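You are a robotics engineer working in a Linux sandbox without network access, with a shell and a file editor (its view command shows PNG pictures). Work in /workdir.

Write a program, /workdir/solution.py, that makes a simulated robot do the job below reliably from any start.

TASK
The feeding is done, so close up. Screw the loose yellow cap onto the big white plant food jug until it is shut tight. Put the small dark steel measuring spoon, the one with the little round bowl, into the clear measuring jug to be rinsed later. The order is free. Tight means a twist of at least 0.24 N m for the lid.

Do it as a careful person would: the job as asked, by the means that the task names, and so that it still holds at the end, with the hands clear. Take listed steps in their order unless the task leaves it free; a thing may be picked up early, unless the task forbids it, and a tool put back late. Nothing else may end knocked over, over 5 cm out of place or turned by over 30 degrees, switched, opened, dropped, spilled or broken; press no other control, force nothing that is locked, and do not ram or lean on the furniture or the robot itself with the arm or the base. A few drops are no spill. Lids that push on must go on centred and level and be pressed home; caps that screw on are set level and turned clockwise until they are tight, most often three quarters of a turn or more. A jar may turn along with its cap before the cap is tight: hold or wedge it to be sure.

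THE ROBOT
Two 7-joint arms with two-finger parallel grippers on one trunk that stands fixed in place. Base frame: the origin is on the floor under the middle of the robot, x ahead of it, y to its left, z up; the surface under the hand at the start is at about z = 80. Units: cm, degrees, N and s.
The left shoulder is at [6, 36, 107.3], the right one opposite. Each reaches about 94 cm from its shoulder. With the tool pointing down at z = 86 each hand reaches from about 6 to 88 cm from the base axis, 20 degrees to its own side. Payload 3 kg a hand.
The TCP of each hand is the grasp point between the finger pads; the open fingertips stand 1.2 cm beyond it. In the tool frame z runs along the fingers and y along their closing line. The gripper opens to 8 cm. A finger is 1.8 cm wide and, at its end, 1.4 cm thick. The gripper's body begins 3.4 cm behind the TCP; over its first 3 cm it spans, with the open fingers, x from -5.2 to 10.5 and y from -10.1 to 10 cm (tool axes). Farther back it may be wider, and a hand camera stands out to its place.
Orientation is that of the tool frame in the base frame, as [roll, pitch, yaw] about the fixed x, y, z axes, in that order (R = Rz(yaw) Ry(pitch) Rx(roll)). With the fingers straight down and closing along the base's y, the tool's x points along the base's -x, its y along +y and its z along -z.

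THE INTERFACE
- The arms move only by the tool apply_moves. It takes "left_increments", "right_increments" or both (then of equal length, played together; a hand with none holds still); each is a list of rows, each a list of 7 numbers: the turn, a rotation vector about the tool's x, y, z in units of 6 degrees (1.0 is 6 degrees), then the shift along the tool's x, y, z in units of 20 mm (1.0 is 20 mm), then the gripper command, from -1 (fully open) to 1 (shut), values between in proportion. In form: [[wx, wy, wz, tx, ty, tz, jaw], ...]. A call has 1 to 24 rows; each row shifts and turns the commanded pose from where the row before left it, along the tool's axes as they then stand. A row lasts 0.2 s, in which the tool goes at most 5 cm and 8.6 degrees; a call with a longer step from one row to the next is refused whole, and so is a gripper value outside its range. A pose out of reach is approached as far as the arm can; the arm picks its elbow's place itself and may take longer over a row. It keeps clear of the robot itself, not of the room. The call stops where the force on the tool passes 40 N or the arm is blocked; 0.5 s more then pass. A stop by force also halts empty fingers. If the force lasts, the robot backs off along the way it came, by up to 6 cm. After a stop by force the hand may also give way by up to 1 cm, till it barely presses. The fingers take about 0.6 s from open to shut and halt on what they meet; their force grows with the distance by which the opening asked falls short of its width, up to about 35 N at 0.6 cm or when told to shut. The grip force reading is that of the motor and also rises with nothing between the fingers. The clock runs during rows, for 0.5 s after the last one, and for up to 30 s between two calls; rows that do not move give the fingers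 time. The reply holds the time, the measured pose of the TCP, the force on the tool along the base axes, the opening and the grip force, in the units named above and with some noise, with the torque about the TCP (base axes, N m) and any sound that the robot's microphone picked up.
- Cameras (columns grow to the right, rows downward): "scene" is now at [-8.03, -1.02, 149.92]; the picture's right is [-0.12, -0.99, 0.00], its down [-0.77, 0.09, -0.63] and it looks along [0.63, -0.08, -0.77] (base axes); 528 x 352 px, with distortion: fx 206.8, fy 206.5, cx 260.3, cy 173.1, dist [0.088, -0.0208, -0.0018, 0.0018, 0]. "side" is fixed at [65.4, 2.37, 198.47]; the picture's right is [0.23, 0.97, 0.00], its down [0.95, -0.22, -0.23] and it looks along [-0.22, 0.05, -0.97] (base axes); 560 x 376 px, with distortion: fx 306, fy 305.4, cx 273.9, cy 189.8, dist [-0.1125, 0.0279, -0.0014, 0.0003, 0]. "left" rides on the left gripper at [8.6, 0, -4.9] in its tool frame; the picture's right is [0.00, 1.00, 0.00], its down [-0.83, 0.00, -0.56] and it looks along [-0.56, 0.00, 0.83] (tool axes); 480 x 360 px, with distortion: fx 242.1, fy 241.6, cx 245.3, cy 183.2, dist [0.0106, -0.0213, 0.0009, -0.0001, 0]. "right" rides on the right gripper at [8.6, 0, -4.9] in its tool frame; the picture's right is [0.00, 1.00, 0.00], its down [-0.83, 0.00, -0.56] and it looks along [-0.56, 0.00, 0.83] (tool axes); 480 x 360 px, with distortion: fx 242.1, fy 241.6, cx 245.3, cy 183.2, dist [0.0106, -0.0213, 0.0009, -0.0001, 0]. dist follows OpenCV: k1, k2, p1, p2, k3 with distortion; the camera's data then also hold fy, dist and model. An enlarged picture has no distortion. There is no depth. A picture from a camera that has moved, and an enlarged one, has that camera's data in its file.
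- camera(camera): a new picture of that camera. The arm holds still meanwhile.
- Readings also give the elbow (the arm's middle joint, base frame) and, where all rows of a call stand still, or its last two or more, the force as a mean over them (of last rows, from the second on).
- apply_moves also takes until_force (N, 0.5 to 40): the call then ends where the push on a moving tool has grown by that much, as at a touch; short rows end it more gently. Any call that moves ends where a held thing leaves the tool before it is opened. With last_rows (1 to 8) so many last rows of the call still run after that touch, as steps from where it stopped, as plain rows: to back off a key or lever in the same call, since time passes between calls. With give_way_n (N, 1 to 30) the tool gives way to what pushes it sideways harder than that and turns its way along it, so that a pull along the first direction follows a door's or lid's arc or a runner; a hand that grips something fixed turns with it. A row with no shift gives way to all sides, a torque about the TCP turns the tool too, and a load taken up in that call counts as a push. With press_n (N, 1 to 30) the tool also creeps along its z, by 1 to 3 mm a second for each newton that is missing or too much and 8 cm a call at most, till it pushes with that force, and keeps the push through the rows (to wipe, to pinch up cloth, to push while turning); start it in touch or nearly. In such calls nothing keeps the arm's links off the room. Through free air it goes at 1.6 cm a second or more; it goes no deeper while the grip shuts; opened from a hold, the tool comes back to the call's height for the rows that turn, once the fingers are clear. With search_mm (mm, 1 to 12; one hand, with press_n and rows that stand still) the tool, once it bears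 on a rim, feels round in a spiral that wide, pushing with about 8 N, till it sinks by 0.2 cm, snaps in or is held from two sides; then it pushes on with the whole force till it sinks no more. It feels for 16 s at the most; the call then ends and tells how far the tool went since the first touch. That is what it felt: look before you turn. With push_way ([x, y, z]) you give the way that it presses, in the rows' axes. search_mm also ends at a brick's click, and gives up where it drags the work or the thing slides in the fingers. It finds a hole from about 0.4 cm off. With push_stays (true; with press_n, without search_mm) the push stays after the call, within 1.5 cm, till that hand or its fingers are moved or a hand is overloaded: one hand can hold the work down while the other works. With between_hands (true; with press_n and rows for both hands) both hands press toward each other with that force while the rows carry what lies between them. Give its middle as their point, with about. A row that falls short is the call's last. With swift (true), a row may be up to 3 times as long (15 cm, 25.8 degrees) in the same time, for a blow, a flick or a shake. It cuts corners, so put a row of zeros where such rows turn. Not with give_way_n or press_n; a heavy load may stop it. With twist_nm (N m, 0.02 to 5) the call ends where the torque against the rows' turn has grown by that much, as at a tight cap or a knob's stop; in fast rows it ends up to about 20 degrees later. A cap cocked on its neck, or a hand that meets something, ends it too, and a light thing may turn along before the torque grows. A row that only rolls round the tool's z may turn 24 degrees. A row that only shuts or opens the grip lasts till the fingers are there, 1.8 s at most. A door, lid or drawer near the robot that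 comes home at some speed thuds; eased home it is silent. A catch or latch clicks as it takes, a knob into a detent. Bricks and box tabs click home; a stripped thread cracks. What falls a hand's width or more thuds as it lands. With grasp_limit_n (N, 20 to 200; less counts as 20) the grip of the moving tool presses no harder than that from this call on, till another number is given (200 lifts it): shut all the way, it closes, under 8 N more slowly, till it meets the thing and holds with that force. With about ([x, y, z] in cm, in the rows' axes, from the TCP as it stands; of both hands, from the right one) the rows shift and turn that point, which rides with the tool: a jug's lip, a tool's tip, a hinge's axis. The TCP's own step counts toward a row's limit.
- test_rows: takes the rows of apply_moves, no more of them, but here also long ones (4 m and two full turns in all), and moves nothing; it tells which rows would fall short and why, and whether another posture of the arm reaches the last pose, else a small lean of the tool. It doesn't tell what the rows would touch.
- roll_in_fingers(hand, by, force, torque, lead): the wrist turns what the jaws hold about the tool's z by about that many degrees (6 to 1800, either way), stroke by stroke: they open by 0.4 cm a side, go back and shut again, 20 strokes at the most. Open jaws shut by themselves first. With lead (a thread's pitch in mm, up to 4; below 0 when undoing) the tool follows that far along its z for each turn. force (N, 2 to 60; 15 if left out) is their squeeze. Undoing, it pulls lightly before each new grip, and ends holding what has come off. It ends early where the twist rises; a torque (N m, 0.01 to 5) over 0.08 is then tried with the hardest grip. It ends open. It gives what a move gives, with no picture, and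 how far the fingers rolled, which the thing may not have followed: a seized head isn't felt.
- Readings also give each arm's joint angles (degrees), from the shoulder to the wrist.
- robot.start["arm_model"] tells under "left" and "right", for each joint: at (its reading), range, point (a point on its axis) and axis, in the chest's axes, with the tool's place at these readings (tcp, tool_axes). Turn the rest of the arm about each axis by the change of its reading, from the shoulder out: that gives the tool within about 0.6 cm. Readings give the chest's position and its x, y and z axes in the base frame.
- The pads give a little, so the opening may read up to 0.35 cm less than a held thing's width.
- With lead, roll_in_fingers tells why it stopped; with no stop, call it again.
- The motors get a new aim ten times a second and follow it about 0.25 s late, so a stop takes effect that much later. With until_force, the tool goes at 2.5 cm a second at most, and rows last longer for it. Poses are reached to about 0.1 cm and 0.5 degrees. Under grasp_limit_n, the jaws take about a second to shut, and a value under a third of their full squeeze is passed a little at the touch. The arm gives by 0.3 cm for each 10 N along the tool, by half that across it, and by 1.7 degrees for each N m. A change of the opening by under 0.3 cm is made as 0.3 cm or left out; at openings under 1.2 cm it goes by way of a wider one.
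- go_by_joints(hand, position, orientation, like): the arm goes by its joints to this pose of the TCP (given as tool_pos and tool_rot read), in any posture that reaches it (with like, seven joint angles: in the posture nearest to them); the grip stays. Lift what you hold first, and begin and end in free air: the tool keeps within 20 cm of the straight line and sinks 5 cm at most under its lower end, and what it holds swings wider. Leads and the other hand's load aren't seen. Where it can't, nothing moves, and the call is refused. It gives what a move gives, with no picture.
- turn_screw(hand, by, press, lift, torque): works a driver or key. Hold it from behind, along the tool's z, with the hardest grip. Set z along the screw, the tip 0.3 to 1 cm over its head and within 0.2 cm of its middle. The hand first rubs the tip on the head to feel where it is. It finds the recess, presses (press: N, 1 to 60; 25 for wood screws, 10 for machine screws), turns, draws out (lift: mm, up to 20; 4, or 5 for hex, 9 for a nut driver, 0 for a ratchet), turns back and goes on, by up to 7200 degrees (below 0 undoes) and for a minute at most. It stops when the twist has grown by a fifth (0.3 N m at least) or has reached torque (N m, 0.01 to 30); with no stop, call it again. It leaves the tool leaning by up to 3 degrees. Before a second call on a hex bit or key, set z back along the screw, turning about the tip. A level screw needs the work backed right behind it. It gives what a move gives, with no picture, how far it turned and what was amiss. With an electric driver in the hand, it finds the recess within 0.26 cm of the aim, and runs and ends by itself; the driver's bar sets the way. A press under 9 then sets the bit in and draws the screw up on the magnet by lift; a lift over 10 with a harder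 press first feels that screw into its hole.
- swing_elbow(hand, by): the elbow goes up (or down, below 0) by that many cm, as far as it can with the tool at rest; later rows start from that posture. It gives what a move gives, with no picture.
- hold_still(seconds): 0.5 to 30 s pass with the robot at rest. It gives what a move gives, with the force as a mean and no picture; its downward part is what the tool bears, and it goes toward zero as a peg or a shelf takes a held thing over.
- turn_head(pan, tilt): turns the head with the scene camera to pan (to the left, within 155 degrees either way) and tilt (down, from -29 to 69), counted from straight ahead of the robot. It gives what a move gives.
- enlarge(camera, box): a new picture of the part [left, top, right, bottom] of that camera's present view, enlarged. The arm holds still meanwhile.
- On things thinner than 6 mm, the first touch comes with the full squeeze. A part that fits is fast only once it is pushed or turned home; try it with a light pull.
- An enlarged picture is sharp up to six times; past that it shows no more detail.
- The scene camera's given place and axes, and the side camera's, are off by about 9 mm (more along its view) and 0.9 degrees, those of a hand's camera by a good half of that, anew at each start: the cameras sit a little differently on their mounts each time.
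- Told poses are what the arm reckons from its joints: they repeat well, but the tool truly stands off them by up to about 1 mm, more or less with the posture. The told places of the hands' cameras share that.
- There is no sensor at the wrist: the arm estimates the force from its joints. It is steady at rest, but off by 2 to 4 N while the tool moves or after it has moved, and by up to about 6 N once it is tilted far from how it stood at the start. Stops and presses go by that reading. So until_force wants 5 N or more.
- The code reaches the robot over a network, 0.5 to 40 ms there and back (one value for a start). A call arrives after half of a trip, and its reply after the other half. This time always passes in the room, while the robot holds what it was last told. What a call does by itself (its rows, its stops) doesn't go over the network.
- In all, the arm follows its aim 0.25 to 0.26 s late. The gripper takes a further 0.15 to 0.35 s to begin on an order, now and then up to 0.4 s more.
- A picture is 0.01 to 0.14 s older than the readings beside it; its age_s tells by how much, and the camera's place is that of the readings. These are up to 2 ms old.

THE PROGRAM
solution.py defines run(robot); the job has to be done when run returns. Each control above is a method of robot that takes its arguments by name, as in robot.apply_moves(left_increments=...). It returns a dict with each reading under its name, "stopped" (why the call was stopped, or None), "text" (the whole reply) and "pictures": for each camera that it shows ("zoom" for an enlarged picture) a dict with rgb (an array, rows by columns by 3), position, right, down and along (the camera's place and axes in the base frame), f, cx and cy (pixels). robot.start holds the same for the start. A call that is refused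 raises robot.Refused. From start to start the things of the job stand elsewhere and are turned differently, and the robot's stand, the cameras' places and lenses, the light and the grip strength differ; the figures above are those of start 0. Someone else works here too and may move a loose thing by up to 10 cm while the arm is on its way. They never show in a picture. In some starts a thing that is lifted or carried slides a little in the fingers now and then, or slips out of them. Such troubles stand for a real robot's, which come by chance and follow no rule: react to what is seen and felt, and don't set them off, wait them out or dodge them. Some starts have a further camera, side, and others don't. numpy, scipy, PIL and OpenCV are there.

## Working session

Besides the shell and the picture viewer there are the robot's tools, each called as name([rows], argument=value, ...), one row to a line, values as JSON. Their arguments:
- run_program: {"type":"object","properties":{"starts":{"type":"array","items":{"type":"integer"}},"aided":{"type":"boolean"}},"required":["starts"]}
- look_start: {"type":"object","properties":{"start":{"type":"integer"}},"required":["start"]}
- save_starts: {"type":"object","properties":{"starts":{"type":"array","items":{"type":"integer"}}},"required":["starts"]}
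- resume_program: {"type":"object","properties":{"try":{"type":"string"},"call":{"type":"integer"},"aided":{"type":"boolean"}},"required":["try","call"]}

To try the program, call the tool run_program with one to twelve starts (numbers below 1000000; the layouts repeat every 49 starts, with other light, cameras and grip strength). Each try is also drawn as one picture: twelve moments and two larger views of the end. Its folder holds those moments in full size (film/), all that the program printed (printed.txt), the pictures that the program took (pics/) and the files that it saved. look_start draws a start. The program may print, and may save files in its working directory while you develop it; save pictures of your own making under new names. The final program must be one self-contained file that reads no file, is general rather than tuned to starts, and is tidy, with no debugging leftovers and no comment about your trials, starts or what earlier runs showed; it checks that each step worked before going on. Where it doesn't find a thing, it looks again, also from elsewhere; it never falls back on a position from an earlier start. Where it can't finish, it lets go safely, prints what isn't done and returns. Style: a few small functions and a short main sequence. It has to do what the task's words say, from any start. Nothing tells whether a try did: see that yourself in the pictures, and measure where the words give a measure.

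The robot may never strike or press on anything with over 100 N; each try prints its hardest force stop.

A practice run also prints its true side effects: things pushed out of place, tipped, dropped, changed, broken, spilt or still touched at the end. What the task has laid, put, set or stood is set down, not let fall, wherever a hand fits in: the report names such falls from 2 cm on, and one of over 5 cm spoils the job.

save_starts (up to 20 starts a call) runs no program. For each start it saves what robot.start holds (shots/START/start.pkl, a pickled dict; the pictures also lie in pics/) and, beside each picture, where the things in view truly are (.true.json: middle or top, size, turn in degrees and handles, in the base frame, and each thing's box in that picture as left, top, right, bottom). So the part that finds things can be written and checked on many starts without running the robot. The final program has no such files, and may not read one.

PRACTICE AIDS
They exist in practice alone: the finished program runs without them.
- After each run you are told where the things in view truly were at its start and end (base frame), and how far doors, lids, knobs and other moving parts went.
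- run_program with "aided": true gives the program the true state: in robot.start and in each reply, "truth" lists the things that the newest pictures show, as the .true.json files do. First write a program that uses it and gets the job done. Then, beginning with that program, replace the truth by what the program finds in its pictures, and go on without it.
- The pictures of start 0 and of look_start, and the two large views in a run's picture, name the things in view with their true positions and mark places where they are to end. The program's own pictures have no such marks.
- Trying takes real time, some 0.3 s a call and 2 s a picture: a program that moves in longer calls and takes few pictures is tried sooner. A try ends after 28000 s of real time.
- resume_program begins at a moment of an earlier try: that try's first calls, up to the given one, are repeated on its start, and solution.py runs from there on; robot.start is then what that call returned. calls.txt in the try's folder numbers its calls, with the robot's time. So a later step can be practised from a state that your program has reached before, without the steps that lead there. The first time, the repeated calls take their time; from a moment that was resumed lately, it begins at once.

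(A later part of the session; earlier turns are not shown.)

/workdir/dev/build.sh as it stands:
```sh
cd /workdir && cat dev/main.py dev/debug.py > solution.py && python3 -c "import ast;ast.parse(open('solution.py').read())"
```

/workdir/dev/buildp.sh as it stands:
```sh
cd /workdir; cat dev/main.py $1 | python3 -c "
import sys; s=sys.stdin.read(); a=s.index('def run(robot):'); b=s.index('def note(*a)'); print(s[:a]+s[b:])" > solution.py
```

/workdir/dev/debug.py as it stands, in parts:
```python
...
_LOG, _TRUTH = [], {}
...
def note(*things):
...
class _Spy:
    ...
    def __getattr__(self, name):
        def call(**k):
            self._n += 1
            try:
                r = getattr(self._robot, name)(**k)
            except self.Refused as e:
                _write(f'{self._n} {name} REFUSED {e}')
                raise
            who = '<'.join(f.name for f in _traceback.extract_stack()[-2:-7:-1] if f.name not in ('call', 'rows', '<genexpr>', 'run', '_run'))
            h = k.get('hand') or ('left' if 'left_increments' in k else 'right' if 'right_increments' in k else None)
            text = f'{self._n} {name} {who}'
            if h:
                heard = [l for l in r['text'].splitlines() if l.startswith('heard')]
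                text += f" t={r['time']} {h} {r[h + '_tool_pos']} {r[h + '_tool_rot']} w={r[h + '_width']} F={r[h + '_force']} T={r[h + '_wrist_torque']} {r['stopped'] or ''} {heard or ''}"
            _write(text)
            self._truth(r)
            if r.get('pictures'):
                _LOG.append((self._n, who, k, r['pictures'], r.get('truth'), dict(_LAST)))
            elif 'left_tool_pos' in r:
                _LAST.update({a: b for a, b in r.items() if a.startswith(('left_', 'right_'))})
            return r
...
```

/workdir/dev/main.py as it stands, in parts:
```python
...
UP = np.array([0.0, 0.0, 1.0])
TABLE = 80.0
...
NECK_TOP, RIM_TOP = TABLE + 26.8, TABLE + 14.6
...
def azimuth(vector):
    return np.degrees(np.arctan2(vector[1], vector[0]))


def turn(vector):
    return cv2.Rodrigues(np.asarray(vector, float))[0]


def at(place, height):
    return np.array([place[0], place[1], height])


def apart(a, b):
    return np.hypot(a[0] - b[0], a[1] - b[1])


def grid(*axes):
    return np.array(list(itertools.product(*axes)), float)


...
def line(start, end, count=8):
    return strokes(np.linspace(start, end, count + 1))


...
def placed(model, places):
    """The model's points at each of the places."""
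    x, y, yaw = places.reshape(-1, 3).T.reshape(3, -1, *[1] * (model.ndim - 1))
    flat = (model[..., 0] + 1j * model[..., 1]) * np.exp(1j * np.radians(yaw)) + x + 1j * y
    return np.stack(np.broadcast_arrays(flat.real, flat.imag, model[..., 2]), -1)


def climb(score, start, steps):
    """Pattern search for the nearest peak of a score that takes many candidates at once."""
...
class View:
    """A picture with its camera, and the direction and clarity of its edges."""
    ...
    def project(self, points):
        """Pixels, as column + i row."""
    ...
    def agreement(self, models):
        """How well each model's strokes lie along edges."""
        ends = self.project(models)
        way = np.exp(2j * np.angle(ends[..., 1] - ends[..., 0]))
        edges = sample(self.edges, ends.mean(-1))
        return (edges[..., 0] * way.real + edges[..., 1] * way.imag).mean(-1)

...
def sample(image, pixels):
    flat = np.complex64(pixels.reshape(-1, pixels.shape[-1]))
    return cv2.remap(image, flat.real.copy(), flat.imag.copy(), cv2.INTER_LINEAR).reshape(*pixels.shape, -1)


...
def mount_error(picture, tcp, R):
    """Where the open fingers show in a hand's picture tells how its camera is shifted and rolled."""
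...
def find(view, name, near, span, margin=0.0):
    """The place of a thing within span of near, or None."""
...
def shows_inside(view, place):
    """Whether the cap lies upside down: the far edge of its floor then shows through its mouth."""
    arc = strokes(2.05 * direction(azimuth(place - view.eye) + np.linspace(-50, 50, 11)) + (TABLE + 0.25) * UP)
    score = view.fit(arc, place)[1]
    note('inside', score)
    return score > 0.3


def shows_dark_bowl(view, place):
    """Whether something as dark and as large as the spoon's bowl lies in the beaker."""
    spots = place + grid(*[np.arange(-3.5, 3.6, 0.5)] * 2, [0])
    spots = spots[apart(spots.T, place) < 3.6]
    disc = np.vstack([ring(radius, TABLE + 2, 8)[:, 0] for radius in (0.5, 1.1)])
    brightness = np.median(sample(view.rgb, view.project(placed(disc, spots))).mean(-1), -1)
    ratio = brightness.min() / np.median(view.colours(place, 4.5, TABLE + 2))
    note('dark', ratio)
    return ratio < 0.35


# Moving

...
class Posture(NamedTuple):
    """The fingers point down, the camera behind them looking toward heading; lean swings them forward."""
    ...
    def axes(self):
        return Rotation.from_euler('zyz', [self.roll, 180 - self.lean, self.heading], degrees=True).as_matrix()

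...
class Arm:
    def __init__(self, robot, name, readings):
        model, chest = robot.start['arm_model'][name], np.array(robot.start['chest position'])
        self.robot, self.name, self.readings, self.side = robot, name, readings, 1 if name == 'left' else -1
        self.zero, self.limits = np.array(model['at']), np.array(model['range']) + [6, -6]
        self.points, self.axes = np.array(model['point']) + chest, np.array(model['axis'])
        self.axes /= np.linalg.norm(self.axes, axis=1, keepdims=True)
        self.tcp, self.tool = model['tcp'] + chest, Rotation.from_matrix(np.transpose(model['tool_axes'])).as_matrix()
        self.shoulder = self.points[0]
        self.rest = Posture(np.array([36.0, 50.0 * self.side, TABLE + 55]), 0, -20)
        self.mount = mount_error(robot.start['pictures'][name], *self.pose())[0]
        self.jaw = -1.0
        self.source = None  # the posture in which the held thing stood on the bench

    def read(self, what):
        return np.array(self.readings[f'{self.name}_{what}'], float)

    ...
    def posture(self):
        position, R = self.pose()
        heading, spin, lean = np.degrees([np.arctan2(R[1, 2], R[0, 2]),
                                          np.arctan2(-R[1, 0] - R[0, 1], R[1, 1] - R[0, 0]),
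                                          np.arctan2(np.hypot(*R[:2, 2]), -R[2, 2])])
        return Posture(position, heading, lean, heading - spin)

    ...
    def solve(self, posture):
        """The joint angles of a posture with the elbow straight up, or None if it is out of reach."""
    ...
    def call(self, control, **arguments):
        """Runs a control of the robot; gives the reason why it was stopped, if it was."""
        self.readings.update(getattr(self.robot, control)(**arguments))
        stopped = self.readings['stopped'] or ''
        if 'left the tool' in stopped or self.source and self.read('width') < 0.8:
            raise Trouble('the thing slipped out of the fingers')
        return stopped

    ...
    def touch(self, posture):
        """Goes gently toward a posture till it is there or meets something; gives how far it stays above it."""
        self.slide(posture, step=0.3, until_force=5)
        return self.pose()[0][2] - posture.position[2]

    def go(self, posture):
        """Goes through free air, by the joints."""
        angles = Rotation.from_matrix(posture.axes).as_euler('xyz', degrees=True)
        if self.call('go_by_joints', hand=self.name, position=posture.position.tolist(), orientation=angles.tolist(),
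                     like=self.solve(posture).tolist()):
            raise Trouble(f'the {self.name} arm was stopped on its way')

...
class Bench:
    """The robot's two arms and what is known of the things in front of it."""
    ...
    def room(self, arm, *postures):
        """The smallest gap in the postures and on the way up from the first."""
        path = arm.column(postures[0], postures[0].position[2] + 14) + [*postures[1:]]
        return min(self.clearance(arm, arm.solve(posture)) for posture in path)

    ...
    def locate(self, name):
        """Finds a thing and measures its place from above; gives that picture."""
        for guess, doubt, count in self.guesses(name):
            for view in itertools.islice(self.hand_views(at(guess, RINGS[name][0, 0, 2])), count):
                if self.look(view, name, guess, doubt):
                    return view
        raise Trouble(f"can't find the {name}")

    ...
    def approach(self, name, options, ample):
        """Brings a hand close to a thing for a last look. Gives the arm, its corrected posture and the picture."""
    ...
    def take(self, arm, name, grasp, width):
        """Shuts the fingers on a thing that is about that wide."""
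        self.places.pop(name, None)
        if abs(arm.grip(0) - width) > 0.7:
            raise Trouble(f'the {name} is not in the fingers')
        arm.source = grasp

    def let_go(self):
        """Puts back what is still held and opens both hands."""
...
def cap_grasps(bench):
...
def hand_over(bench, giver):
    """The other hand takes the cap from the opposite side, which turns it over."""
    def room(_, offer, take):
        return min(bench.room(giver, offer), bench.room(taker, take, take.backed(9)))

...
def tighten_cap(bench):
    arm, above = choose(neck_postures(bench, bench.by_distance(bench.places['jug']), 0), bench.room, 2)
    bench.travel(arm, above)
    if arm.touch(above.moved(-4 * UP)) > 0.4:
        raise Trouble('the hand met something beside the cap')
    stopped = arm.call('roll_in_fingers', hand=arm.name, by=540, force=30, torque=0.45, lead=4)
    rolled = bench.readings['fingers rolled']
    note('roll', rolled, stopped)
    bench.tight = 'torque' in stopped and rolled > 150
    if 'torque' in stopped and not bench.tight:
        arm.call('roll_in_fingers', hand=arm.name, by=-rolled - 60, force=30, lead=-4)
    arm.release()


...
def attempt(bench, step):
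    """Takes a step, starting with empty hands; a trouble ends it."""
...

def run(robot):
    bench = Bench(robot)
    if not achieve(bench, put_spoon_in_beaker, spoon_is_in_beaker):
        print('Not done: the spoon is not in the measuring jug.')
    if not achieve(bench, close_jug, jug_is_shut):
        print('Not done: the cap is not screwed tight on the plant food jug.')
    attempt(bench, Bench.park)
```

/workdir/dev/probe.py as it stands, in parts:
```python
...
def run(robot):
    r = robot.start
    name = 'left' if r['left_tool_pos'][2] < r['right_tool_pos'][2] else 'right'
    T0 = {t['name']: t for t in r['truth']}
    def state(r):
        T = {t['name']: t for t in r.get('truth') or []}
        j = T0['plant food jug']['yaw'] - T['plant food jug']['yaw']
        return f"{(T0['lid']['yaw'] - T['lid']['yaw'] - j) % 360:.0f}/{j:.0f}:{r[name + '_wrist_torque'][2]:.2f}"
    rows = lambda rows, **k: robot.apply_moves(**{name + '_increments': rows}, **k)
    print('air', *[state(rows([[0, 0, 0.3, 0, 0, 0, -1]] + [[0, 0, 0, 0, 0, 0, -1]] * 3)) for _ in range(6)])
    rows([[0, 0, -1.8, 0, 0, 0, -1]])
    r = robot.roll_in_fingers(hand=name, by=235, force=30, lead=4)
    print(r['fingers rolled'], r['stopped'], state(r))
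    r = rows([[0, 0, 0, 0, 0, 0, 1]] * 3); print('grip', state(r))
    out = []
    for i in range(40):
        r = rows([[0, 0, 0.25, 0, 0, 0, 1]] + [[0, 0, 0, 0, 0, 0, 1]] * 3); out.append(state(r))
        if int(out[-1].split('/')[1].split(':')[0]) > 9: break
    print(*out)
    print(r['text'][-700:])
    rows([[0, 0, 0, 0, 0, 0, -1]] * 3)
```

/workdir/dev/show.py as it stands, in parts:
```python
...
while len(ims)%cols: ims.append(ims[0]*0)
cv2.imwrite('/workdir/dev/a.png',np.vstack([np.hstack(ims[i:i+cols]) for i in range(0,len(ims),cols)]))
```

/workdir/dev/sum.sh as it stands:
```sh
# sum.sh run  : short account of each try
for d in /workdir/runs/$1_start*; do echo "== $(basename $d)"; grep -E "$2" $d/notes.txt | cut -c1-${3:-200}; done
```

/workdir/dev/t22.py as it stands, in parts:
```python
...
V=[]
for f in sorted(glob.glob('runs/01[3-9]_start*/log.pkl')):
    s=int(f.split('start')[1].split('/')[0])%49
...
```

```bash
cd /workdir && cat > dev/data.py <<'E'
import sys,glob,pickle,os; sys.path.insert(0,'/workdir/dev')
import main; from main import *
main.note=lambda *a:None
np.set_printoptions(precision=2,suppress=True,linewidth=200)
_M=pickle.load(open('/tmp/M.pkl','rb')) if os.path.exists('/tmp/M.pkl') else {}
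def pose(r,h): return np.array(r[h+'_tool_pos'],float),Rotation.from_euler('xyz',r[h+'_tool_rot'],degrees=True).as_matrix()
def views(pattern,want):
    """yields (tag, who, View, truth so far)"""
    for d in sorted(glob.glob('/workdir/runs/'+pattern)):
        if not os.path.exists(d+'/log.pkl'): continue
        st,L=pickle.load(open(d+'/log.pkl','rb')); s=d.split('start')[-1]; T={t['name']:t for t in st.get('truth') or []}
        for n,who,k,P,tr,last in L:
            T={**T,**{t['name']:t for t in tr or []}}; h=list(P)[0]
            if not want(who,h): continue
            if h in('left','right'):
                if (s,h) not in _M: _M[s,h]=mount_error(st['pictures'][h],*pose(st,h))[0]; pickle.dump(_M,open('/tmp/M.pkl','wb'))
                m=_M[s,h]; v=View(P[h],pose(last,h)[1]@m[:3],m[3])
            else: v=View(P[h])
            yield f'{d.split("/")[-1].replace("_start","/")}:{n}',who,v,T
def crop(v,point,r,size=160,tag=''):
    c=v.project(np.array([point,point+v.axes[0]*r])); h=abs(c[1]-c[0]); k=size/2/h
    im=cv2.warpAffine(v.picture['rgb'][...,::-1],np.float32([[k,0,size/2-k*c[0].real],[0,k,size/2-k*c[0].imag]]),(size,size),flags=cv2.INTER_CUBIC)
    cv2.putText(im,tag,(2,11),0,.38,(0,0,255),1); return im
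def sheet(ims,cols,name='a'):
    ims=list(ims)
    while len(ims)%cols: ims.append(ims[0]*0)
    cv2.imwrite(f'/workdir/dev/{name}.png',np.vstack([np.hstack(ims[i:i+cols]) for i in range(0,len(ims),cols)]))
E
cat > dev/t27.py <<'E'
from data import *
B=[];seen=set()
for tag,who,v,T in views('02[34]_*',lambda who,h:h in('left','right') and 'hand_views' in who and ('locate<spoon_is' in who or 'locate<put_spoon' in who)):
    m=np.array(T['measuring jug']['centre'])+[0,1.5,0]
    if abs(v.project(at(m,RIM_TOP)[None])[0]-(245+183j))>45: continue
    p=find(v,'beaker',m,2); inside=apart(T['measuring spoon']['centre'],m)<5
    if p is None or (tag.split(':')[0],inside) in seen: continue
    seen.add((tag.split(':')[0],inside)); B.append((tag,v,p,inside))
pickle.dump(B,open('/tmp/B2.pkl','wb'))
sheet([crop(v,at(p,88),9,200,tag) for tag,v,p,i in sorted(B,key=lambda b:b[3])],7)
E
cd dev && python3 t27.py
```

```text
(no output)
```

View /workdir/dev/a.png

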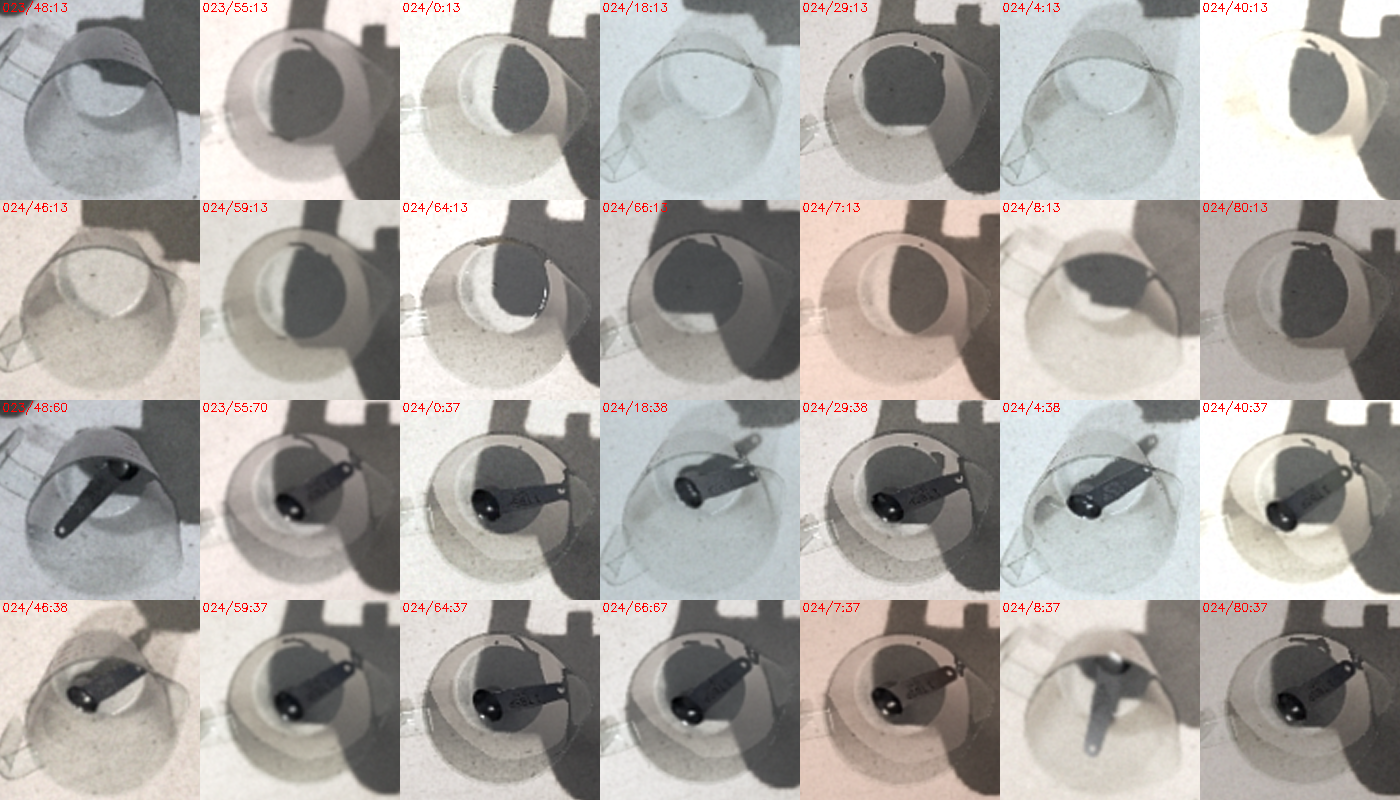

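```bash
cd /workdir/dev && cat > t28.py <<'E'
from data import *
import time
B=pickle.load(open('/tmp/B2.pkl','rb'))
vals=[]; main.note=lambda *a: vals.append(a[1])
for z0,z1 in ((3,8.2),(4,9)):
  edge=line((1.5,1.3,TABLE+z0),(-3.7,0.9,TABLE+z1),10); BAR=np.array([edge,edge*[1,-1,1]])
  out={True:[],False:[]}
  for tag,v,p,i in B:
    t0=time.time()
    places=at(p,0)+grid(*[np.arange(-2.4,2.5,0.4)]*2,range(0,360,6))
    sc=lambda pl:v.agreement(placed(BAR,pl)).min(1)
    s=sc(places); best,score=climb(sc,places[s.argmax()],(0.2,0.2,3))
    shows_dark_bowl(v,p); out[bool(i)].append(f'{score:.2f}/{vals[-1]:.2f}')
  print(z0,z1,round(time.time()-t0,2)); print(' in ',*out[True]); print(' out',*out[False])
E
python3 t28.py
```

```text
3 8.2 0.06
 in  0.60/0.29 0.48/0.29 0.49/0.21 0.42/0.31 0.50/0.24 0.49/0.30 0.53/0.32 0.49/0.34 0.56/0.25 0.44/0.21 0.57/0.29 0.38/0.24 0.50/0.40 0.51/0.22
 out 0.51/0.53 0.34/0.79 0.36/0.48 0.12/0.96 0.22/0.73 0.22/0.95 0.31/0.52 0.19/0.94 0.33/0.76 0.40/0.49 0.34/0.86 0.38/0.60 0.36/0.48 0.28/0.77
4 9 0.06
 in  0.58/0.29 0.43/0.29 0.47/0.21 0.42/0.31 0.49/0.24 0.43/0.30 0.52/0.32 0.46/0.34 0.54/0.25 0.46/0.21 0.56/0.29 0.36/0.24 0.49/0.40 0.48/0.22
 out 0.51/0.53 0.13/0.79 0.36/0.48 0.14/0.96 0.20/0.73 0.22/0.95 0.31/0.52 0.18/0.94 0.33/0.76 0.37/0.49 0.28/0.86 0.38/0.60 0.36/0.48 0.40/0.77
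```

```bash
cd /workdir/dev && cat > t28.py <<'E'
from data import *
import time
B=pickle.load(open('/tmp/B2.pkl','rb'))
for w,q,z0,z1,x0,x1 in ((2.0,50,3,8.2,1.5,-3.7),(2.0,25,3,8.2,1.5,-3.7),(1.8,25,3,8.2,1.5,-3.7),(1.8,50,2,9,3,-4.5),(2.0,30,2,9,3,-4.5),(1.7,30,4,9,1,-4.5)):
  mid=np.linspace((x0,0,TABLE+z0),(x1,0,TABLE+z1),12); BAR=np.array([mid+[0,y,0] for y in (-w,w,-0.5,0,0.5)])
  out={True:[],False:[]}
  for tag,v,p,i in B:
    t0=time.time()
    places=at(p,0)+grid(*[np.arange(-2.4,2.5,0.4)]*2,range(0,360,6))
    g=sample(v.rgb,v.project(placed(BAR,places))).mean(-1)
    c=1-g[:,2:].max(1)/g[:,:2].min(1)
    out[bool(i)].append(f'{np.percentile(c,q,1).max():.2f}')
  print(w,q,z0,z1,round(time.time()-t0,2)); print(' in ',*out[True]); print(' out',*out[False])
E
python3 t28.py
```

```text
Traceback (most recent call last):
  File "/workdir/dev/t28.py", line 10, in <module>
    g=sample(v.rgb,v.project(placed(BAR,places))).mean(-1)
      ~~~~~~^^^^^^^^^^^^^^^^^^^^^^^^^^^^^^^^^^^^^
  File "/workdir/dev/main.py", line 145, in sample
    return cv2.remap(image, flat.real.copy(), flat.imag.copy(), cv2.INTER_LINEAR).reshape(*pixels.shape, -1)
           ~~~~~~~~~^^^^^^^^^^^^^^^^^^^^^^^^^^^^^^^^^^^^^^^^^^^^^^^^^^^^^^^^^^^^^
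cv2.error: OpenCV(4.12.0) /io/opencv/modules/imgproc/src/imgwarp.cpp:1713: error: (-215:Assertion failed) dst.cols < SHRT_MAX && dst.rows < SHRT_MAX && src.cols < SHRT_MAX && src.rows < SHRT_MAX in function 'remap'
```

```bash
cd /workdir/dev && sed -i 's/g=sample(v.rgb,v.project(placed(BAR,places))).mean(-1)/g=sample(v.rgb,v.project(placed(BAR.reshape(-1,3),places))).mean(-1).reshape(-1,5,12)/' t28.py && python3 t28.py
```

```text
2.0 50 3 8.2 0.05
 in  0.69 0.35 0.37 0.37 0.36 0.57 0.40 0.51 0.37 0.38 0.42 0.30 0.48 0.34
 out 0.40 0.03 0.04 0.04 0.03 0.05 0.03 0.10 0.04 0.07 0.04 0.04 0.26 0.04
2.0 25 3 8.2 0.05
 in  0.62 0.30 0.27 0.26 0.31 0.50 0.33 0.46 0.34 0.30 0.37 0.23 0.36 0.29
 out 0.34 0.01 0.03 0.01 0.02 0.01 0.02 0.03 0.02 0.02 0.02 0.02 0.07 0.02
1.8 25 3 8.2 0.05
 in  0.63 0.30 0.27 0.11 0.30 0.32 0.31 0.31 0.33 0.29 0.36 0.22 0.35 0.28
 out 0.34 0.01 0.01 0.01 0.01 0.01 0.01 0.03 0.02 0.02 0.02 0.01 0.03 -0.00
1.8 50 2 9 0.05
 in  0.64 0.35 0.34 0.16 0.37 0.46 0.33 0.35 0.36 0.36 0.38 0.28 0.37 0.34
 out 0.35 0.02 0.03 0.02 0.02 0.02 0.02 0.04 0.02 0.05 0.02 0.02 0.05 0.03
2.0 30 2 9 0.05
 in  0.62 0.28 0.31 0.16 0.34 0.50 0.33 0.40 0.34 0.32 0.37 0.24 0.33 0.31
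 out 0.17 0.01 0.02 0.01 0.01 0.01 0.01 0.03 0.02 0.02 0.01 0.02 0.03 0.02
1.7 30 4 9 0.06
 in  0.61 0.31 0.30 0.14 0.32 0.35 0.31 0.28 0.33 0.30 0.36 0.24 0.35 0.30
 out 0.33 0.01 0.01 0.02 0.02 0.01 0.01 0.03 0.01 0.02 0.02 0.00 0.04 -0.00
```

```bash
cd /workdir/dev && cat t22.py | head -20; cat > t28.py <<'E'
from data import *
B=pickle.load(open('/tmp/B2.pkl','rb'))
if not os.path.exists('/tmp/B3.pkl'):
    seen=set(); C=[]
    for tag,who,v,T in views('01[4567]_*',lambda who,h:h in('left','right') and 'hand_views' in who):
        m=np.array(T['measuring jug']['centre'])+[0,1.5,0]
        if abs(v.project(at(m,RIM_TOP)[None])[0]-(245+183j))>70 or 'measuring spoon' not in T or T['measuring spoon']['centre'][2]>95: continue
        p=find(v,'beaker',m,2); inside=apart(T['measuring spoon']['centre'],m)<5
        if p is None or (tag.split(':')[0],inside) in seen: continue
        seen.add((tag.split(':')[0],inside)); C.append((tag,v,p,inside))
    pickle.dump(C,open('/tmp/B3.pkl','wb'))
B+=pickle.load(open('/tmp/B3.pkl','rb'))
for w0,w1,q,z0,z1,x0,x1,c in ((2,2,25,3,8.2,1.5,-3.7,.5),(2,2,30,2,9,3,-4.5,.5),(2.5,1.8,25,2,9,3,-4.2,.5),(2.5,1.8,15,2,9,3,-4.2,.5),(2.5,1.8,25,2,9,3,-4.2,.7),(2.7,2,20,2,8.5,3,-4,.6)):
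  BAR=np.array([np.linspace((x0,a,TABLE+z0),(x1,b,TABLE+z1),12) for a,b in ((-w0,-w1),(w0,w1),(-c,-c),(c,c))])
  out={True:[],False:[]}
  for tag,v,p,i in B:
    places=at(p,0)+grid(*[np.arange(-2.4,2.5,0.4)]*2,range(0,360,6))
    g=sample(v.rgb,v.project(placed(BAR.reshape(-1,3),places))).mean(-1).reshape(-1,4,12)
    out[bool(i)].append(np.percentile(1-g[:,2:].max(1)/g[:,:2].min(1),q,1).max())
  print(w0,w1,q,c,'in',len(out[True]),np.sort(out[True])[:5],'out',len(out[False]),np.sort(out[False])[-5:])
E
python3 t28.py
```

```text
import sys,time,pickle,types,glob; sys.path.insert(0,'dev')
import main; from main import *; import world
np.set_printoptions(precision=2,suppress=True,linewidth=200)
main.note=lambda *a:0
V=[]
for f in sorted(glob.glob('runs/01[3-9]_start*/log.pkl')):
    s=int(f.split('start')[1].split('/')[0])%49
    try: st,L=pickle.load(open(f,'rb'))
    except Exception as e: print(f,e); continue
    b=Bench(types.SimpleNamespace(start=st)); t=world.truth(s)
    for l in L:
        if len(l)<6 or 'hand_views' not in l[1]: continue
        name=list(l[3])[0]; a=[a for a in b.arms if a.name==name][0]; a.reply=l[5]
        v=View(l[3][name],a.pose()[1]@a.mount[:3],a.mount[3])
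        c=v.project(at(t['meas'],94.6)[None])[0]
        if abs(c-(245+183j))<50:
            p=find(v,'beaker',at(t['meas'],0),4)
            if p is not None: V.append((f,l[0],v.picture,a.pose()[1]@a.mount[:3],a.mount[3],p))
pickle.dump(V,open('/tmp/B.pkl','wb')); print(len(V),[int(v[-1][2]) for v in V])Traceback (most recent call last):
  File "/workdir/dev/t28.py", line 5, in <module>
    for tag,who,v,T in views('01[4567]_*',lambda who,h:h in('left','right') and 'hand_views' in who):
                       ~~~~~^^^^^^^^^^^^^^^^^^^^^^^^^^^^^^^^^^^^^^^^^^^^^^^^^^^^^^^^^^^^^^^^^^^^^^^^
  File "/workdir/dev/data.py", line 11, in views
    st,L=pickle.load(open(d+'/log.pkl','rb')); s=d.split('start')[-1]; T={t['name']:t for t in st.get('truth') or []}
    ^^^^
ValueError: too many values to unpack (expected 2)
```

```bash
cd /workdir/dev && python3 - <<'E'
s=open('data.py').read()
s=s.replace("        st,L=pickle.load(open(d+'/log.pkl','rb')); s=","        X=pickle.load(open(d+'/log.pkl','rb'))\n        if len(X)!=2 or not X[1] or len(X[1][0])!=6: continue\n        st,L=X; s=")
open('data.py','w').write(s)
E
python3 t28.py
```

```text
2 2 25 0.5 in 29 [0.02 0.04 0.05 0.06 0.08] out 37 [0.03 0.07 0.09 0.11 0.34]
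2 2 30 0.5 in 29 [0.01 0.05 0.06 0.06 0.06] out 37 [0.03 0.03 0.06 0.11 0.17]
2.5 1.8 25 0.5 in 29 [0.02 0.03 0.05 0.05 0.05] out 37 [0.03 0.05 0.08 0.13 0.18]
2.5 1.8 15 0.5 in 29 [-0.03 -0.03 -0.02  0.    0.01] out 37 [0.03 0.04 0.04 0.1  0.16]
2.5 1.8 25 0.7 in 29 [-0.    0.01  0.02  0.03  0.04] out 37 [0.03 0.03 0.07 0.08 0.18]
2.7 2 20 0.6 in 29 [0.02 0.03 0.03 0.03 0.04] out 37 [0.09 0.09 0.12 0.18 0.33]
```

```bash
cd /workdir/dev && python3 - <<'E'
from data import *
B=pickle.load(open('/tmp/B3.pkl','rb'))
ims=[]; vals=[]; main.note=lambda *a: vals.append(a[1])
for tag,v,p,i in B:
    if not i: continue
    BAR=np.array([np.linspace((1.5,a,TABLE+3),(-3.7,a,TABLE+8.2),12) for a in (-2,2,-.5,.5)])
    places=at(p,0)+grid(*[np.arange(-2.4,2.5,0.4)]*2,range(0,360,6))
    g=sample(v.rgb,v.project(placed(BAR.reshape(-1,3),places))).mean(-1).reshape(-1,4,12)
    shows_dark_bowl(v,p)
    ims.append(crop(v,at(p,88),9,240,f'{tag} {np.percentile(1-g[:,2:].max(1)/g[:,:2].min(1),25,1).max():.2f} {vals[-1]:.2f}'))
sheet(ims,5)
E
```

```text
(no output)
```

View /workdir/dev/a.png

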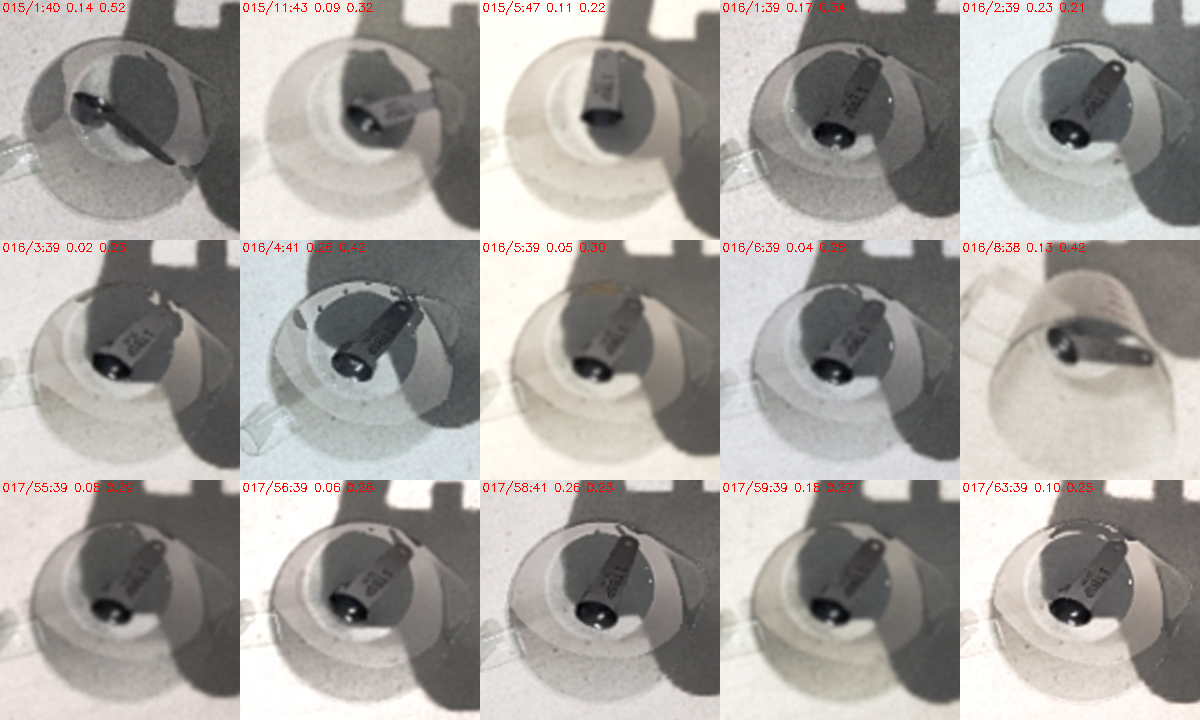

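```bash
cd /workdir/dev && cat > t28.py <<'E'
from data import *
B=pickle.load(open('/tmp/B2.pkl','rb'))+pickle.load(open('/tmp/B3.pkl','rb'))
for qi,qo,r0,r1 in ((0.5,2,6,10),(1,3,6,10),(1,5,6,10),(2,3,6,10),(1,3,5,9),(1,5,7,12),(0.2,3,6,10)):
  out={True:[],False:[]}
  for tag,v,p,i in B:
    g=grid(*[np.arange(-12,12,0.25)]*2,[0]); r=np.hypot(g[:,0],g[:,1])
    b=sample(v.rgb,v.project(at(p,TABLE+1.5)+g[None]))[0].mean(-1)
    out[bool(i)].append(np.percentile(b[r<4.6],qi)/np.percentile(b[(r>r0)&(r<r1)],qo))
  print(qi,qo,r0,r1,'in',np.sort(out[True])[-5:],'out',np.sort(out[False])[:5])
E
python3 t28.py
```

```text
0.5 2 6 10 in [0.4  0.41 0.42 0.47 0.54] out [0.75 0.75 0.81 0.96 0.96]
1 3 6 10 in [0.43 0.44 0.46 0.51 0.55] out [0.74 0.75 0.82 0.93 0.94]
1 5 6 10 in [0.42 0.43 0.46 0.48 0.51] out [0.73 0.74 0.81 0.88 0.88]
2 3 6 10 in [0.51 0.52 0.53 0.56 0.65] out [0.75 0.76 0.83 0.94 0.94]
1 3 5 9 in [0.43 0.44 0.47 0.5  0.51] out [0.75 0.76 0.82 0.84 0.86]
1 5 7 12 in [0.44 0.45 0.45 0.49 0.55] out [0.73 0.74 0.83 0.96 0.98]
0.2 3 6 10 in [0.35 0.35 0.37 0.45 0.48] out [0.71 0.72 0.8  0.92 0.92]
```

```bash
cd /workdir && python3 - <<'E'
s=open('dev/main.py').read()
a=s.index('def shows_dark_bowl'); b=s.index('# Moving')
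s=s[:a]+'''def shows_dark_bowl(view, place):
    """Whether something in the beaker is much darker than any shadow beside it."""
    offsets = grid(*[np.arange(-10, 10, 0.25)] * 2, [0])
    radii = np.linalg.norm(offsets, axis=1)
    brightness = sample(view.rgb, view.project(at(place, TABLE + 1.5) + offsets)).mean(-1)
    note('dark', np.percentile(brightness[radii < 4.6], 0.2) / np.percentile(brightness[np.abs(radii - 8) < 2], 3))
    return np.percentile(brightness[radii < 4.6], 0.2) < 0.6 * np.percentile(brightness[np.abs(radii - 8) < 2], 3)


'''+s[b:]
s=s.replace("torque=0.45","torque=0.4")
s=s.replace('''        angles = Rotation.from_matrix(posture.axes).as_euler('xyz', degrees=True)
        if self.call('go_by_joints', hand=self.name, position=posture.position.tolist(), orientation=angles.tolist(),
                     like=self.solve(posture).tolist()):''','''        yaw = azimuth(posture.axes[:, 0])
        R = turn(-np.radians(yaw) * UP) @ posture.axes
        angles = np.array([azimuth([R[1, 1], -R[1, 2]]), azimuth([R[0, 0], -R[2, 0]]), yaw])
        if self.call('go_by_joints', hand=self.name, position=posture.position.tolist(), orientation=angles.tolist(),
                     like=self.solve(posture).tolist()):''')
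s=s.replace('''        heading, spin, lean = np.degrees([np.arctan2(R[1, 2], R[0, 2]),
                                          np.arctan2(-R[1, 0] - R[0, 1], R[1, 1] - R[0, 0]),
                                          np.arctan2(np.hypot(*R[:2, 2]), -R[2, 2])])
        return Posture(position, heading, lean, heading - spin)''','''        heading, spin = azimuth(R[:, 2]), azimuth([R[1, 1] - R[0, 0], -R[1, 0] - R[0, 1]])
        return Posture(position, heading, azimuth([-R[2, 2], np.hypot(*R[:2, 2])]), heading - spin)''')
open('dev/main.py','w').write(s)
E
cat > dev/buildq.sh <<'E'
# main.py with a probe's run, and logging
cd /workdir; python3 -c "
s=open('dev/main.py').read(); open('solution.py','w').write(s[:s.index('def run(robot):')]+open('$1').read()+open('dev/debug.py').read())"
E
cat > dev/probe2.py <<'E'
def run(robot):
    bench = Bench(robot)
    rng = np.random.default_rng(int(abs(robot.start['left_tool_pos'][0] * 100)))
    bench.locate('jug'); bench.locate('beaker')
    for phase in range(3):
        try:
            bench.let_go()
            bench.locate('cap')
            options = [o for o in cap_grasps(bench)]
            rng.shuffle(options)
            options = list(itertools.islice((o for o in options if bench.room(*o) > 2), 2 if phase == 0 else 4))
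            for o in options:
                arm, grasp, view = bench.approach('cap', [o], 1)
                shows_inside(view, bench.places['cap'])
            if phase == 2: break
            arm.touch(grasp)
            bench.take(arm, 'cap', grasp, 4.8)
            hand_over(bench, arm)
            bench.let_go()
            bench.locate('cap')
            if _TRUTH['lid']['tilt'] > 90 and phase == 0:
                options = [o for o in cap_grasps(bench)]
                rng.shuffle(options)
                for o in itertools.islice((o for o in options if bench.room(*o) > 2), 5):
                    arm, grasp, view = bench.approach('cap', [o], 1)
                    shows_inside(view, bench.places['cap'])
                break
        except (Trouble, robot.Refused) as e:
            print(e); note('TROUBLE', e)
    attempt(bench, Bench.park)
E
sh dev/buildq.sh dev/probe2.py; cd dev; python3 - <<'E'
from data import *
for p in [Posture(np.zeros(3),30,0,0),Posture(np.zeros(3),-90,-90,0),Posture(np.zeros(3),90,-90,90),Posture(np.zeros(3),20,-48,0)]:
    yaw=azimuth(p.axes[:,0]); R=turn(-np.radians(yaw)*UP)@p.axes; a=np.array([azimuth([R[1,1],-R[1,2]]),azimuth([R[0,0],-R[2,0]]),yaw])
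    print(a,np.abs(Rotation.from_euler('xyz',a,degrees=True).as_matrix()-p.axes).max())
E
```

```text
[ 180.    0. -150.] 1.2246467991473532e-16
[-180.  -90.   90.] 3.3306690738754696e-16
[-90.  -0. 180.] 3.4544565953642147e-17
[ 180.  -48. -160.] 8.326672684688674e-17
```

run_program(starts=[101,106,112,127,138,146,151,165,176,189], aided=true)

```text
start 101: the program ran to its end; ended at 71 s after 41 calls; force stops 0; side effects: feed jug/cap is still touched; picture: runs/029_start101/film.png
truly, at the start (base frame, cm): plant food jug middle [27.0, -0.5, 93.4], turned 169.0 degrees; measuring spoon middle [76.0, 10.6, 80.4], turned -25.0 degrees; measuring jug middle [57.1, 26.5, 87.3], turned -90.0 degrees; grow bag rim middle [37.9, 63.6, 99.3]; pouch top middle [76.9, -5.8, 92.7]; sack top middle [95.4, -19.5, 113.2]; mycorrhizae pouch middle [70.9, -2.2, 85.4], turned -121.0 degrees
truly, at the end (base frame, cm): plant food jug middle [27.0, -0.5, 93.4], turned 169.0 degrees; measuring spoon middle [76.0, 10.6, 80.4], turned -25.0 degrees; measuring jug middle [57.1, 26.5, 87.3], turned -90.0 degrees; lid middle [40.0, 9.4, 119.0], turned 0.0 degrees
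there is no room for the arm
there is no room for the arm
there is no room for the arm
park: there is no room for the arm

start 106: the program ran to its end; ended at 72 s after 41 calls; force stops 0; side effects: feed jug/cap is still touched; picture: runs/029_start106/film.png
truly, at the start (base frame, cm): plant food jug middle [50.1, -25.9, 93.4], turned -174.0 degrees; measuring spoon middle [81.0, -19.4, 80.4], turned -25.0 degrees; measuring jug middle [62.1, -3.5, 87.3], turned -90.0 degrees
truly, at the end (base frame, cm): plant food jug middle [50.1, -25.9, 93.4], turned -174.0 degrees; measuring spoon middle [81.0, -19.4, 80.4], turned -25.0 degrees; measuring jug middle [62.1, -3.5, 87.3], turned -90.0 degrees; lid middle [40.0, -10.5, 118.9], turned 178.0 degrees; grow bag rim middle [42.9, 33.6, 99.3]
there is no room for the arm
there is no room for the arm
there is no room for the arm
park: there is no room for the arm

start 112: the program ran to its end; ended at 66 s after 39 calls; force stops 0; side effects: feed jug/cap is still touched; picture: runs/029_start112/film.png
truly, at the start (base frame, cm): plant food jug middle [36.2, -9.3, 93.4], turned 111.0 degrees; measuring spoon middle [76.0, 5.6, 80.4], turned -25.0 degrees; measuring jug middle [57.1, 21.5, 87.3], turned -90.0 degrees
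truly, at the end (base frame, cm): plant food jug middle [36.2, -9.3, 93.4], turned 111.0 degrees; measuring spoon middle [76.0, 5.6, 80.4], turned -25.0 degrees; measuring jug middle [57.1, 21.5, 87.3], turned -90.0 degrees; lid middle [48.0, 9.6, 119.0], turned 179.0 degrees; pouch top middle [76.9, -10.7, 92.7]; mycorrhizae pouch middle [70.9, -7.2, 85.4], turned -121.0 degrees
there is no room for the arm
there is no room for the arm
there is no room for the arm
park: there is no room for the arm

start 127: the program ran to its end; ended at 66 s after 39 calls; force stops 0; side effects: feed jug/cap is still touched; picture: runs/029_start127/film.png
truly, at the start (base frame, cm): plant food jug middle [42.2, -10.2, 93.4], turned 58.0 degrees; measuring spoon middle [81.0, 0.6, 80.4], turned -25.0 degrees; measuring jug middle [62.1, 16.5, 87.3], turned -90.0 degrees
truly, at the end (base frame, cm): plant food jug middle [42.2, -10.2, 93.4], turned 58.0 degrees; measuring spoon middle [81.0, 0.6, 80.4], turned -25.0 degrees; measuring jug middle [62.1, 16.5, 87.3], turned -90.0 degrees; lid middle [56.0, -0.5, 119.0], turned 1.0 degrees; pouch top middle [81.9, -15.8, 92.7]; mycorrhizae pouch middle [75.9, -12.2, 85.4], turned -121.0 degrees
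there is no room for the arm
there is no room for the arm
there is no room for the arm
park: there is no room for the arm

start 138: the program ran to its end; ended at 143 s after 76 calls; force stops 0; side effects: none; picture: runs/029_start138/film.png
truly, at the start (base frame, cm): plant food jug middle [46.9, -4.5, 93.4], turned 72.0 degrees; measuring spoon middle [76.0, 5.6, 80.4], turned -25.0 degrees; measuring jug middle [57.1, 21.5, 87.3], turned -90.0 degrees; grow bag rim middle [37.9, 58.6, 99.3]
truly, at the end (base frame, cm): plant food jug middle [46.9, -4.5, 93.4], turned 72.0 degrees; measuring spoon middle [76.0, 5.6, 80.4], turned -25.0 degrees; measuring jug middle [57.1, 21.5, 87.3], turned -90.0 degrees; grow bag rim middle [37.9, 58.6, 99.3]

start 146: the program ran to its end; ended at 128 s after 74 calls; force stops 0; side effects: none; picture: runs/029_start146/film.png
truly, at the start (base frame, cm): plant food jug middle [56.8, -23.5, 93.4], turned -93.0 degrees; measuring spoon middle [81.0, -19.4, 80.4], turned -25.0 degrees; measuring jug middle [62.1, -3.5, 87.3], turned -90.0 degrees
truly, at the end (base frame, cm): plant food jug middle [56.8, -23.5, 93.4], turned -93.0 degrees; measuring spoon middle [81.0, -19.4, 80.4], turned -25.0 degrees; measuring jug middle [62.1, -3.5, 87.3], turned -90.0 degrees; grow bag rim middle [42.9, 33.6, 99.3]

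start 151: the program ran to its end; ended at 24 s after 19 calls; force stops 0; side effects: none; picture: runs/029_start151/film.png
truly, at the start (base frame, cm): plant food jug middle [46.6, -20.9, 93.4], turned -10.0 degrees; measuring spoon middle [76.0, -14.4, 80.4], turned -25.0 degrees; measuring jug middle [57.1, 1.5, 87.3], turned -90.0 degrees; grow bag rim middle [37.9, 38.6, 99.3]; sack top middle [95.4, -44.5, 113.2]; pouch top middle [76.9, -30.7, 92.7]
truly, at the end (base frame, cm): plant food jug middle [46.6, -20.9, 93.4], turned -10.0 degrees; measuring spoon middle [76.0, -14.4, 80.4], turned -25.0 degrees; measuring jug middle [57.1, 1.5, 87.3], turned -90.0 degrees; grow bag rim middle [37.9, 38.6, 99.3]; lid middle [40.0, -10.0, 81.1], turned -90.0 degrees
Traceback (most recent call last):
  File "solution.py", line 876, in run
    _run(_Spy(robot))
    ~~~~^^^^^^^^^^^^^
  File "solution.py", line 791, in run
    arm.touch(grasp)
    ^^^
UnboundLocalError: cannot access local variable 'arm' where it is not associated with a value

start 165: the program ran to its end; ended at 67 s after 40 calls; force stops 0; side effects: feed jug/cap is still touched; picture: runs/029_start165/film.png
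truly, at the start (base frame, cm): plant food jug middle [34.5, -21.2, 93.4], turned 1.0 degrees; measuring spoon middle [76.0, -14.4, 80.4], turned -25.0 degrees; measuring jug middle [57.1, 1.5, 87.3], turned -90.0 degrees; pouch top middle [76.9, -30.7, 92.7]; grow bag rim middle [37.9, 38.6, 99.3]; sack top middle [95.4, -44.5, 113.2]
truly, at the end (base frame, cm): plant food jug middle [34.5, -21.2, 93.4], turned 1.0 degrees; measuring spoon middle [76.0, -14.4, 80.4], turned -25.0 degrees; measuring jug middle [57.1, 1.5, 87.3], turned -90.0 degrees; lid middle [48.0, -10.5, 119.0], turned -179.0 degrees; pouch top middle [76.9, -30.7, 92.7]; mycorrhizae pouch middle [70.9, -27.2, 85.4], turned -121.0 degrees
there is no room for the arm
there is no room for the arm
there is no room for the arm
park: there is no room for the arm

start 176: the program ran to its end; ended at 62 s after 39 calls; force stops 0; side effects: feed jug/cap is still touched; picture: runs/029_start176/film.png
truly, at the start (base frame, cm): plant food jug middle [42.2, -10.2, 93.4], turned 58.0 degrees; measuring spoon middle [81.0, 0.6, 80.4], turned -25.0 degrees; measuring jug middle [62.1, 16.5, 87.3], turned -90.0 degrees; pouch top middle [81.9, -15.8, 92.7]; sack top middle [100.4, -29.5, 113.2]
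truly, at the end (base frame, cm): plant food jug middle [42.2, -10.2, 93.4], turned 58.0 degrees; measuring spoon middle [81.0, 0.6, 80.4], turned -25.0 degrees; measuring jug middle [62.1, 16.5, 87.3], turned -90.0 degrees; lid middle [55.9, -0.4, 118.9], turned 1.0 degrees; pouch top middle [81.9, -15.8, 92.7]; mycorrhizae pouch middle [75.9, -12.2, 85.4], turned -121.0 degrees
there is no room for the arm
there is no room for the arm
there is no room for the arm
park: there is no room for the arm

start 189: the program ran to its end; ended at 137 s after 75 calls; force stops 0; side effects: none; picture: runs/029_start189/film.png
truly, at the start (base frame, cm): plant food jug middle [55.4, -20.1, 93.4], turned -83.0 degrees; measuring spoon middle [86.0, 5.6, 80.4], turned -25.0 degrees; measuring jug middle [67.1, 21.5, 87.3], turned -90.0 degrees; lid middle [50.0, 10.0, 81.1], turned -90.0 degrees
truly, at the end (base frame, cm): plant food jug middle [55.4, -20.1, 93.4], turned -83.0 degrees; measuring spoon middle [86.0, 5.6, 80.4], turned -25.0 degrees; measuring jug middle [67.1, 21.5, 87.3], turned -90.0 degrees; grow bag rim middle [47.9, 58.6, 99.3]
```

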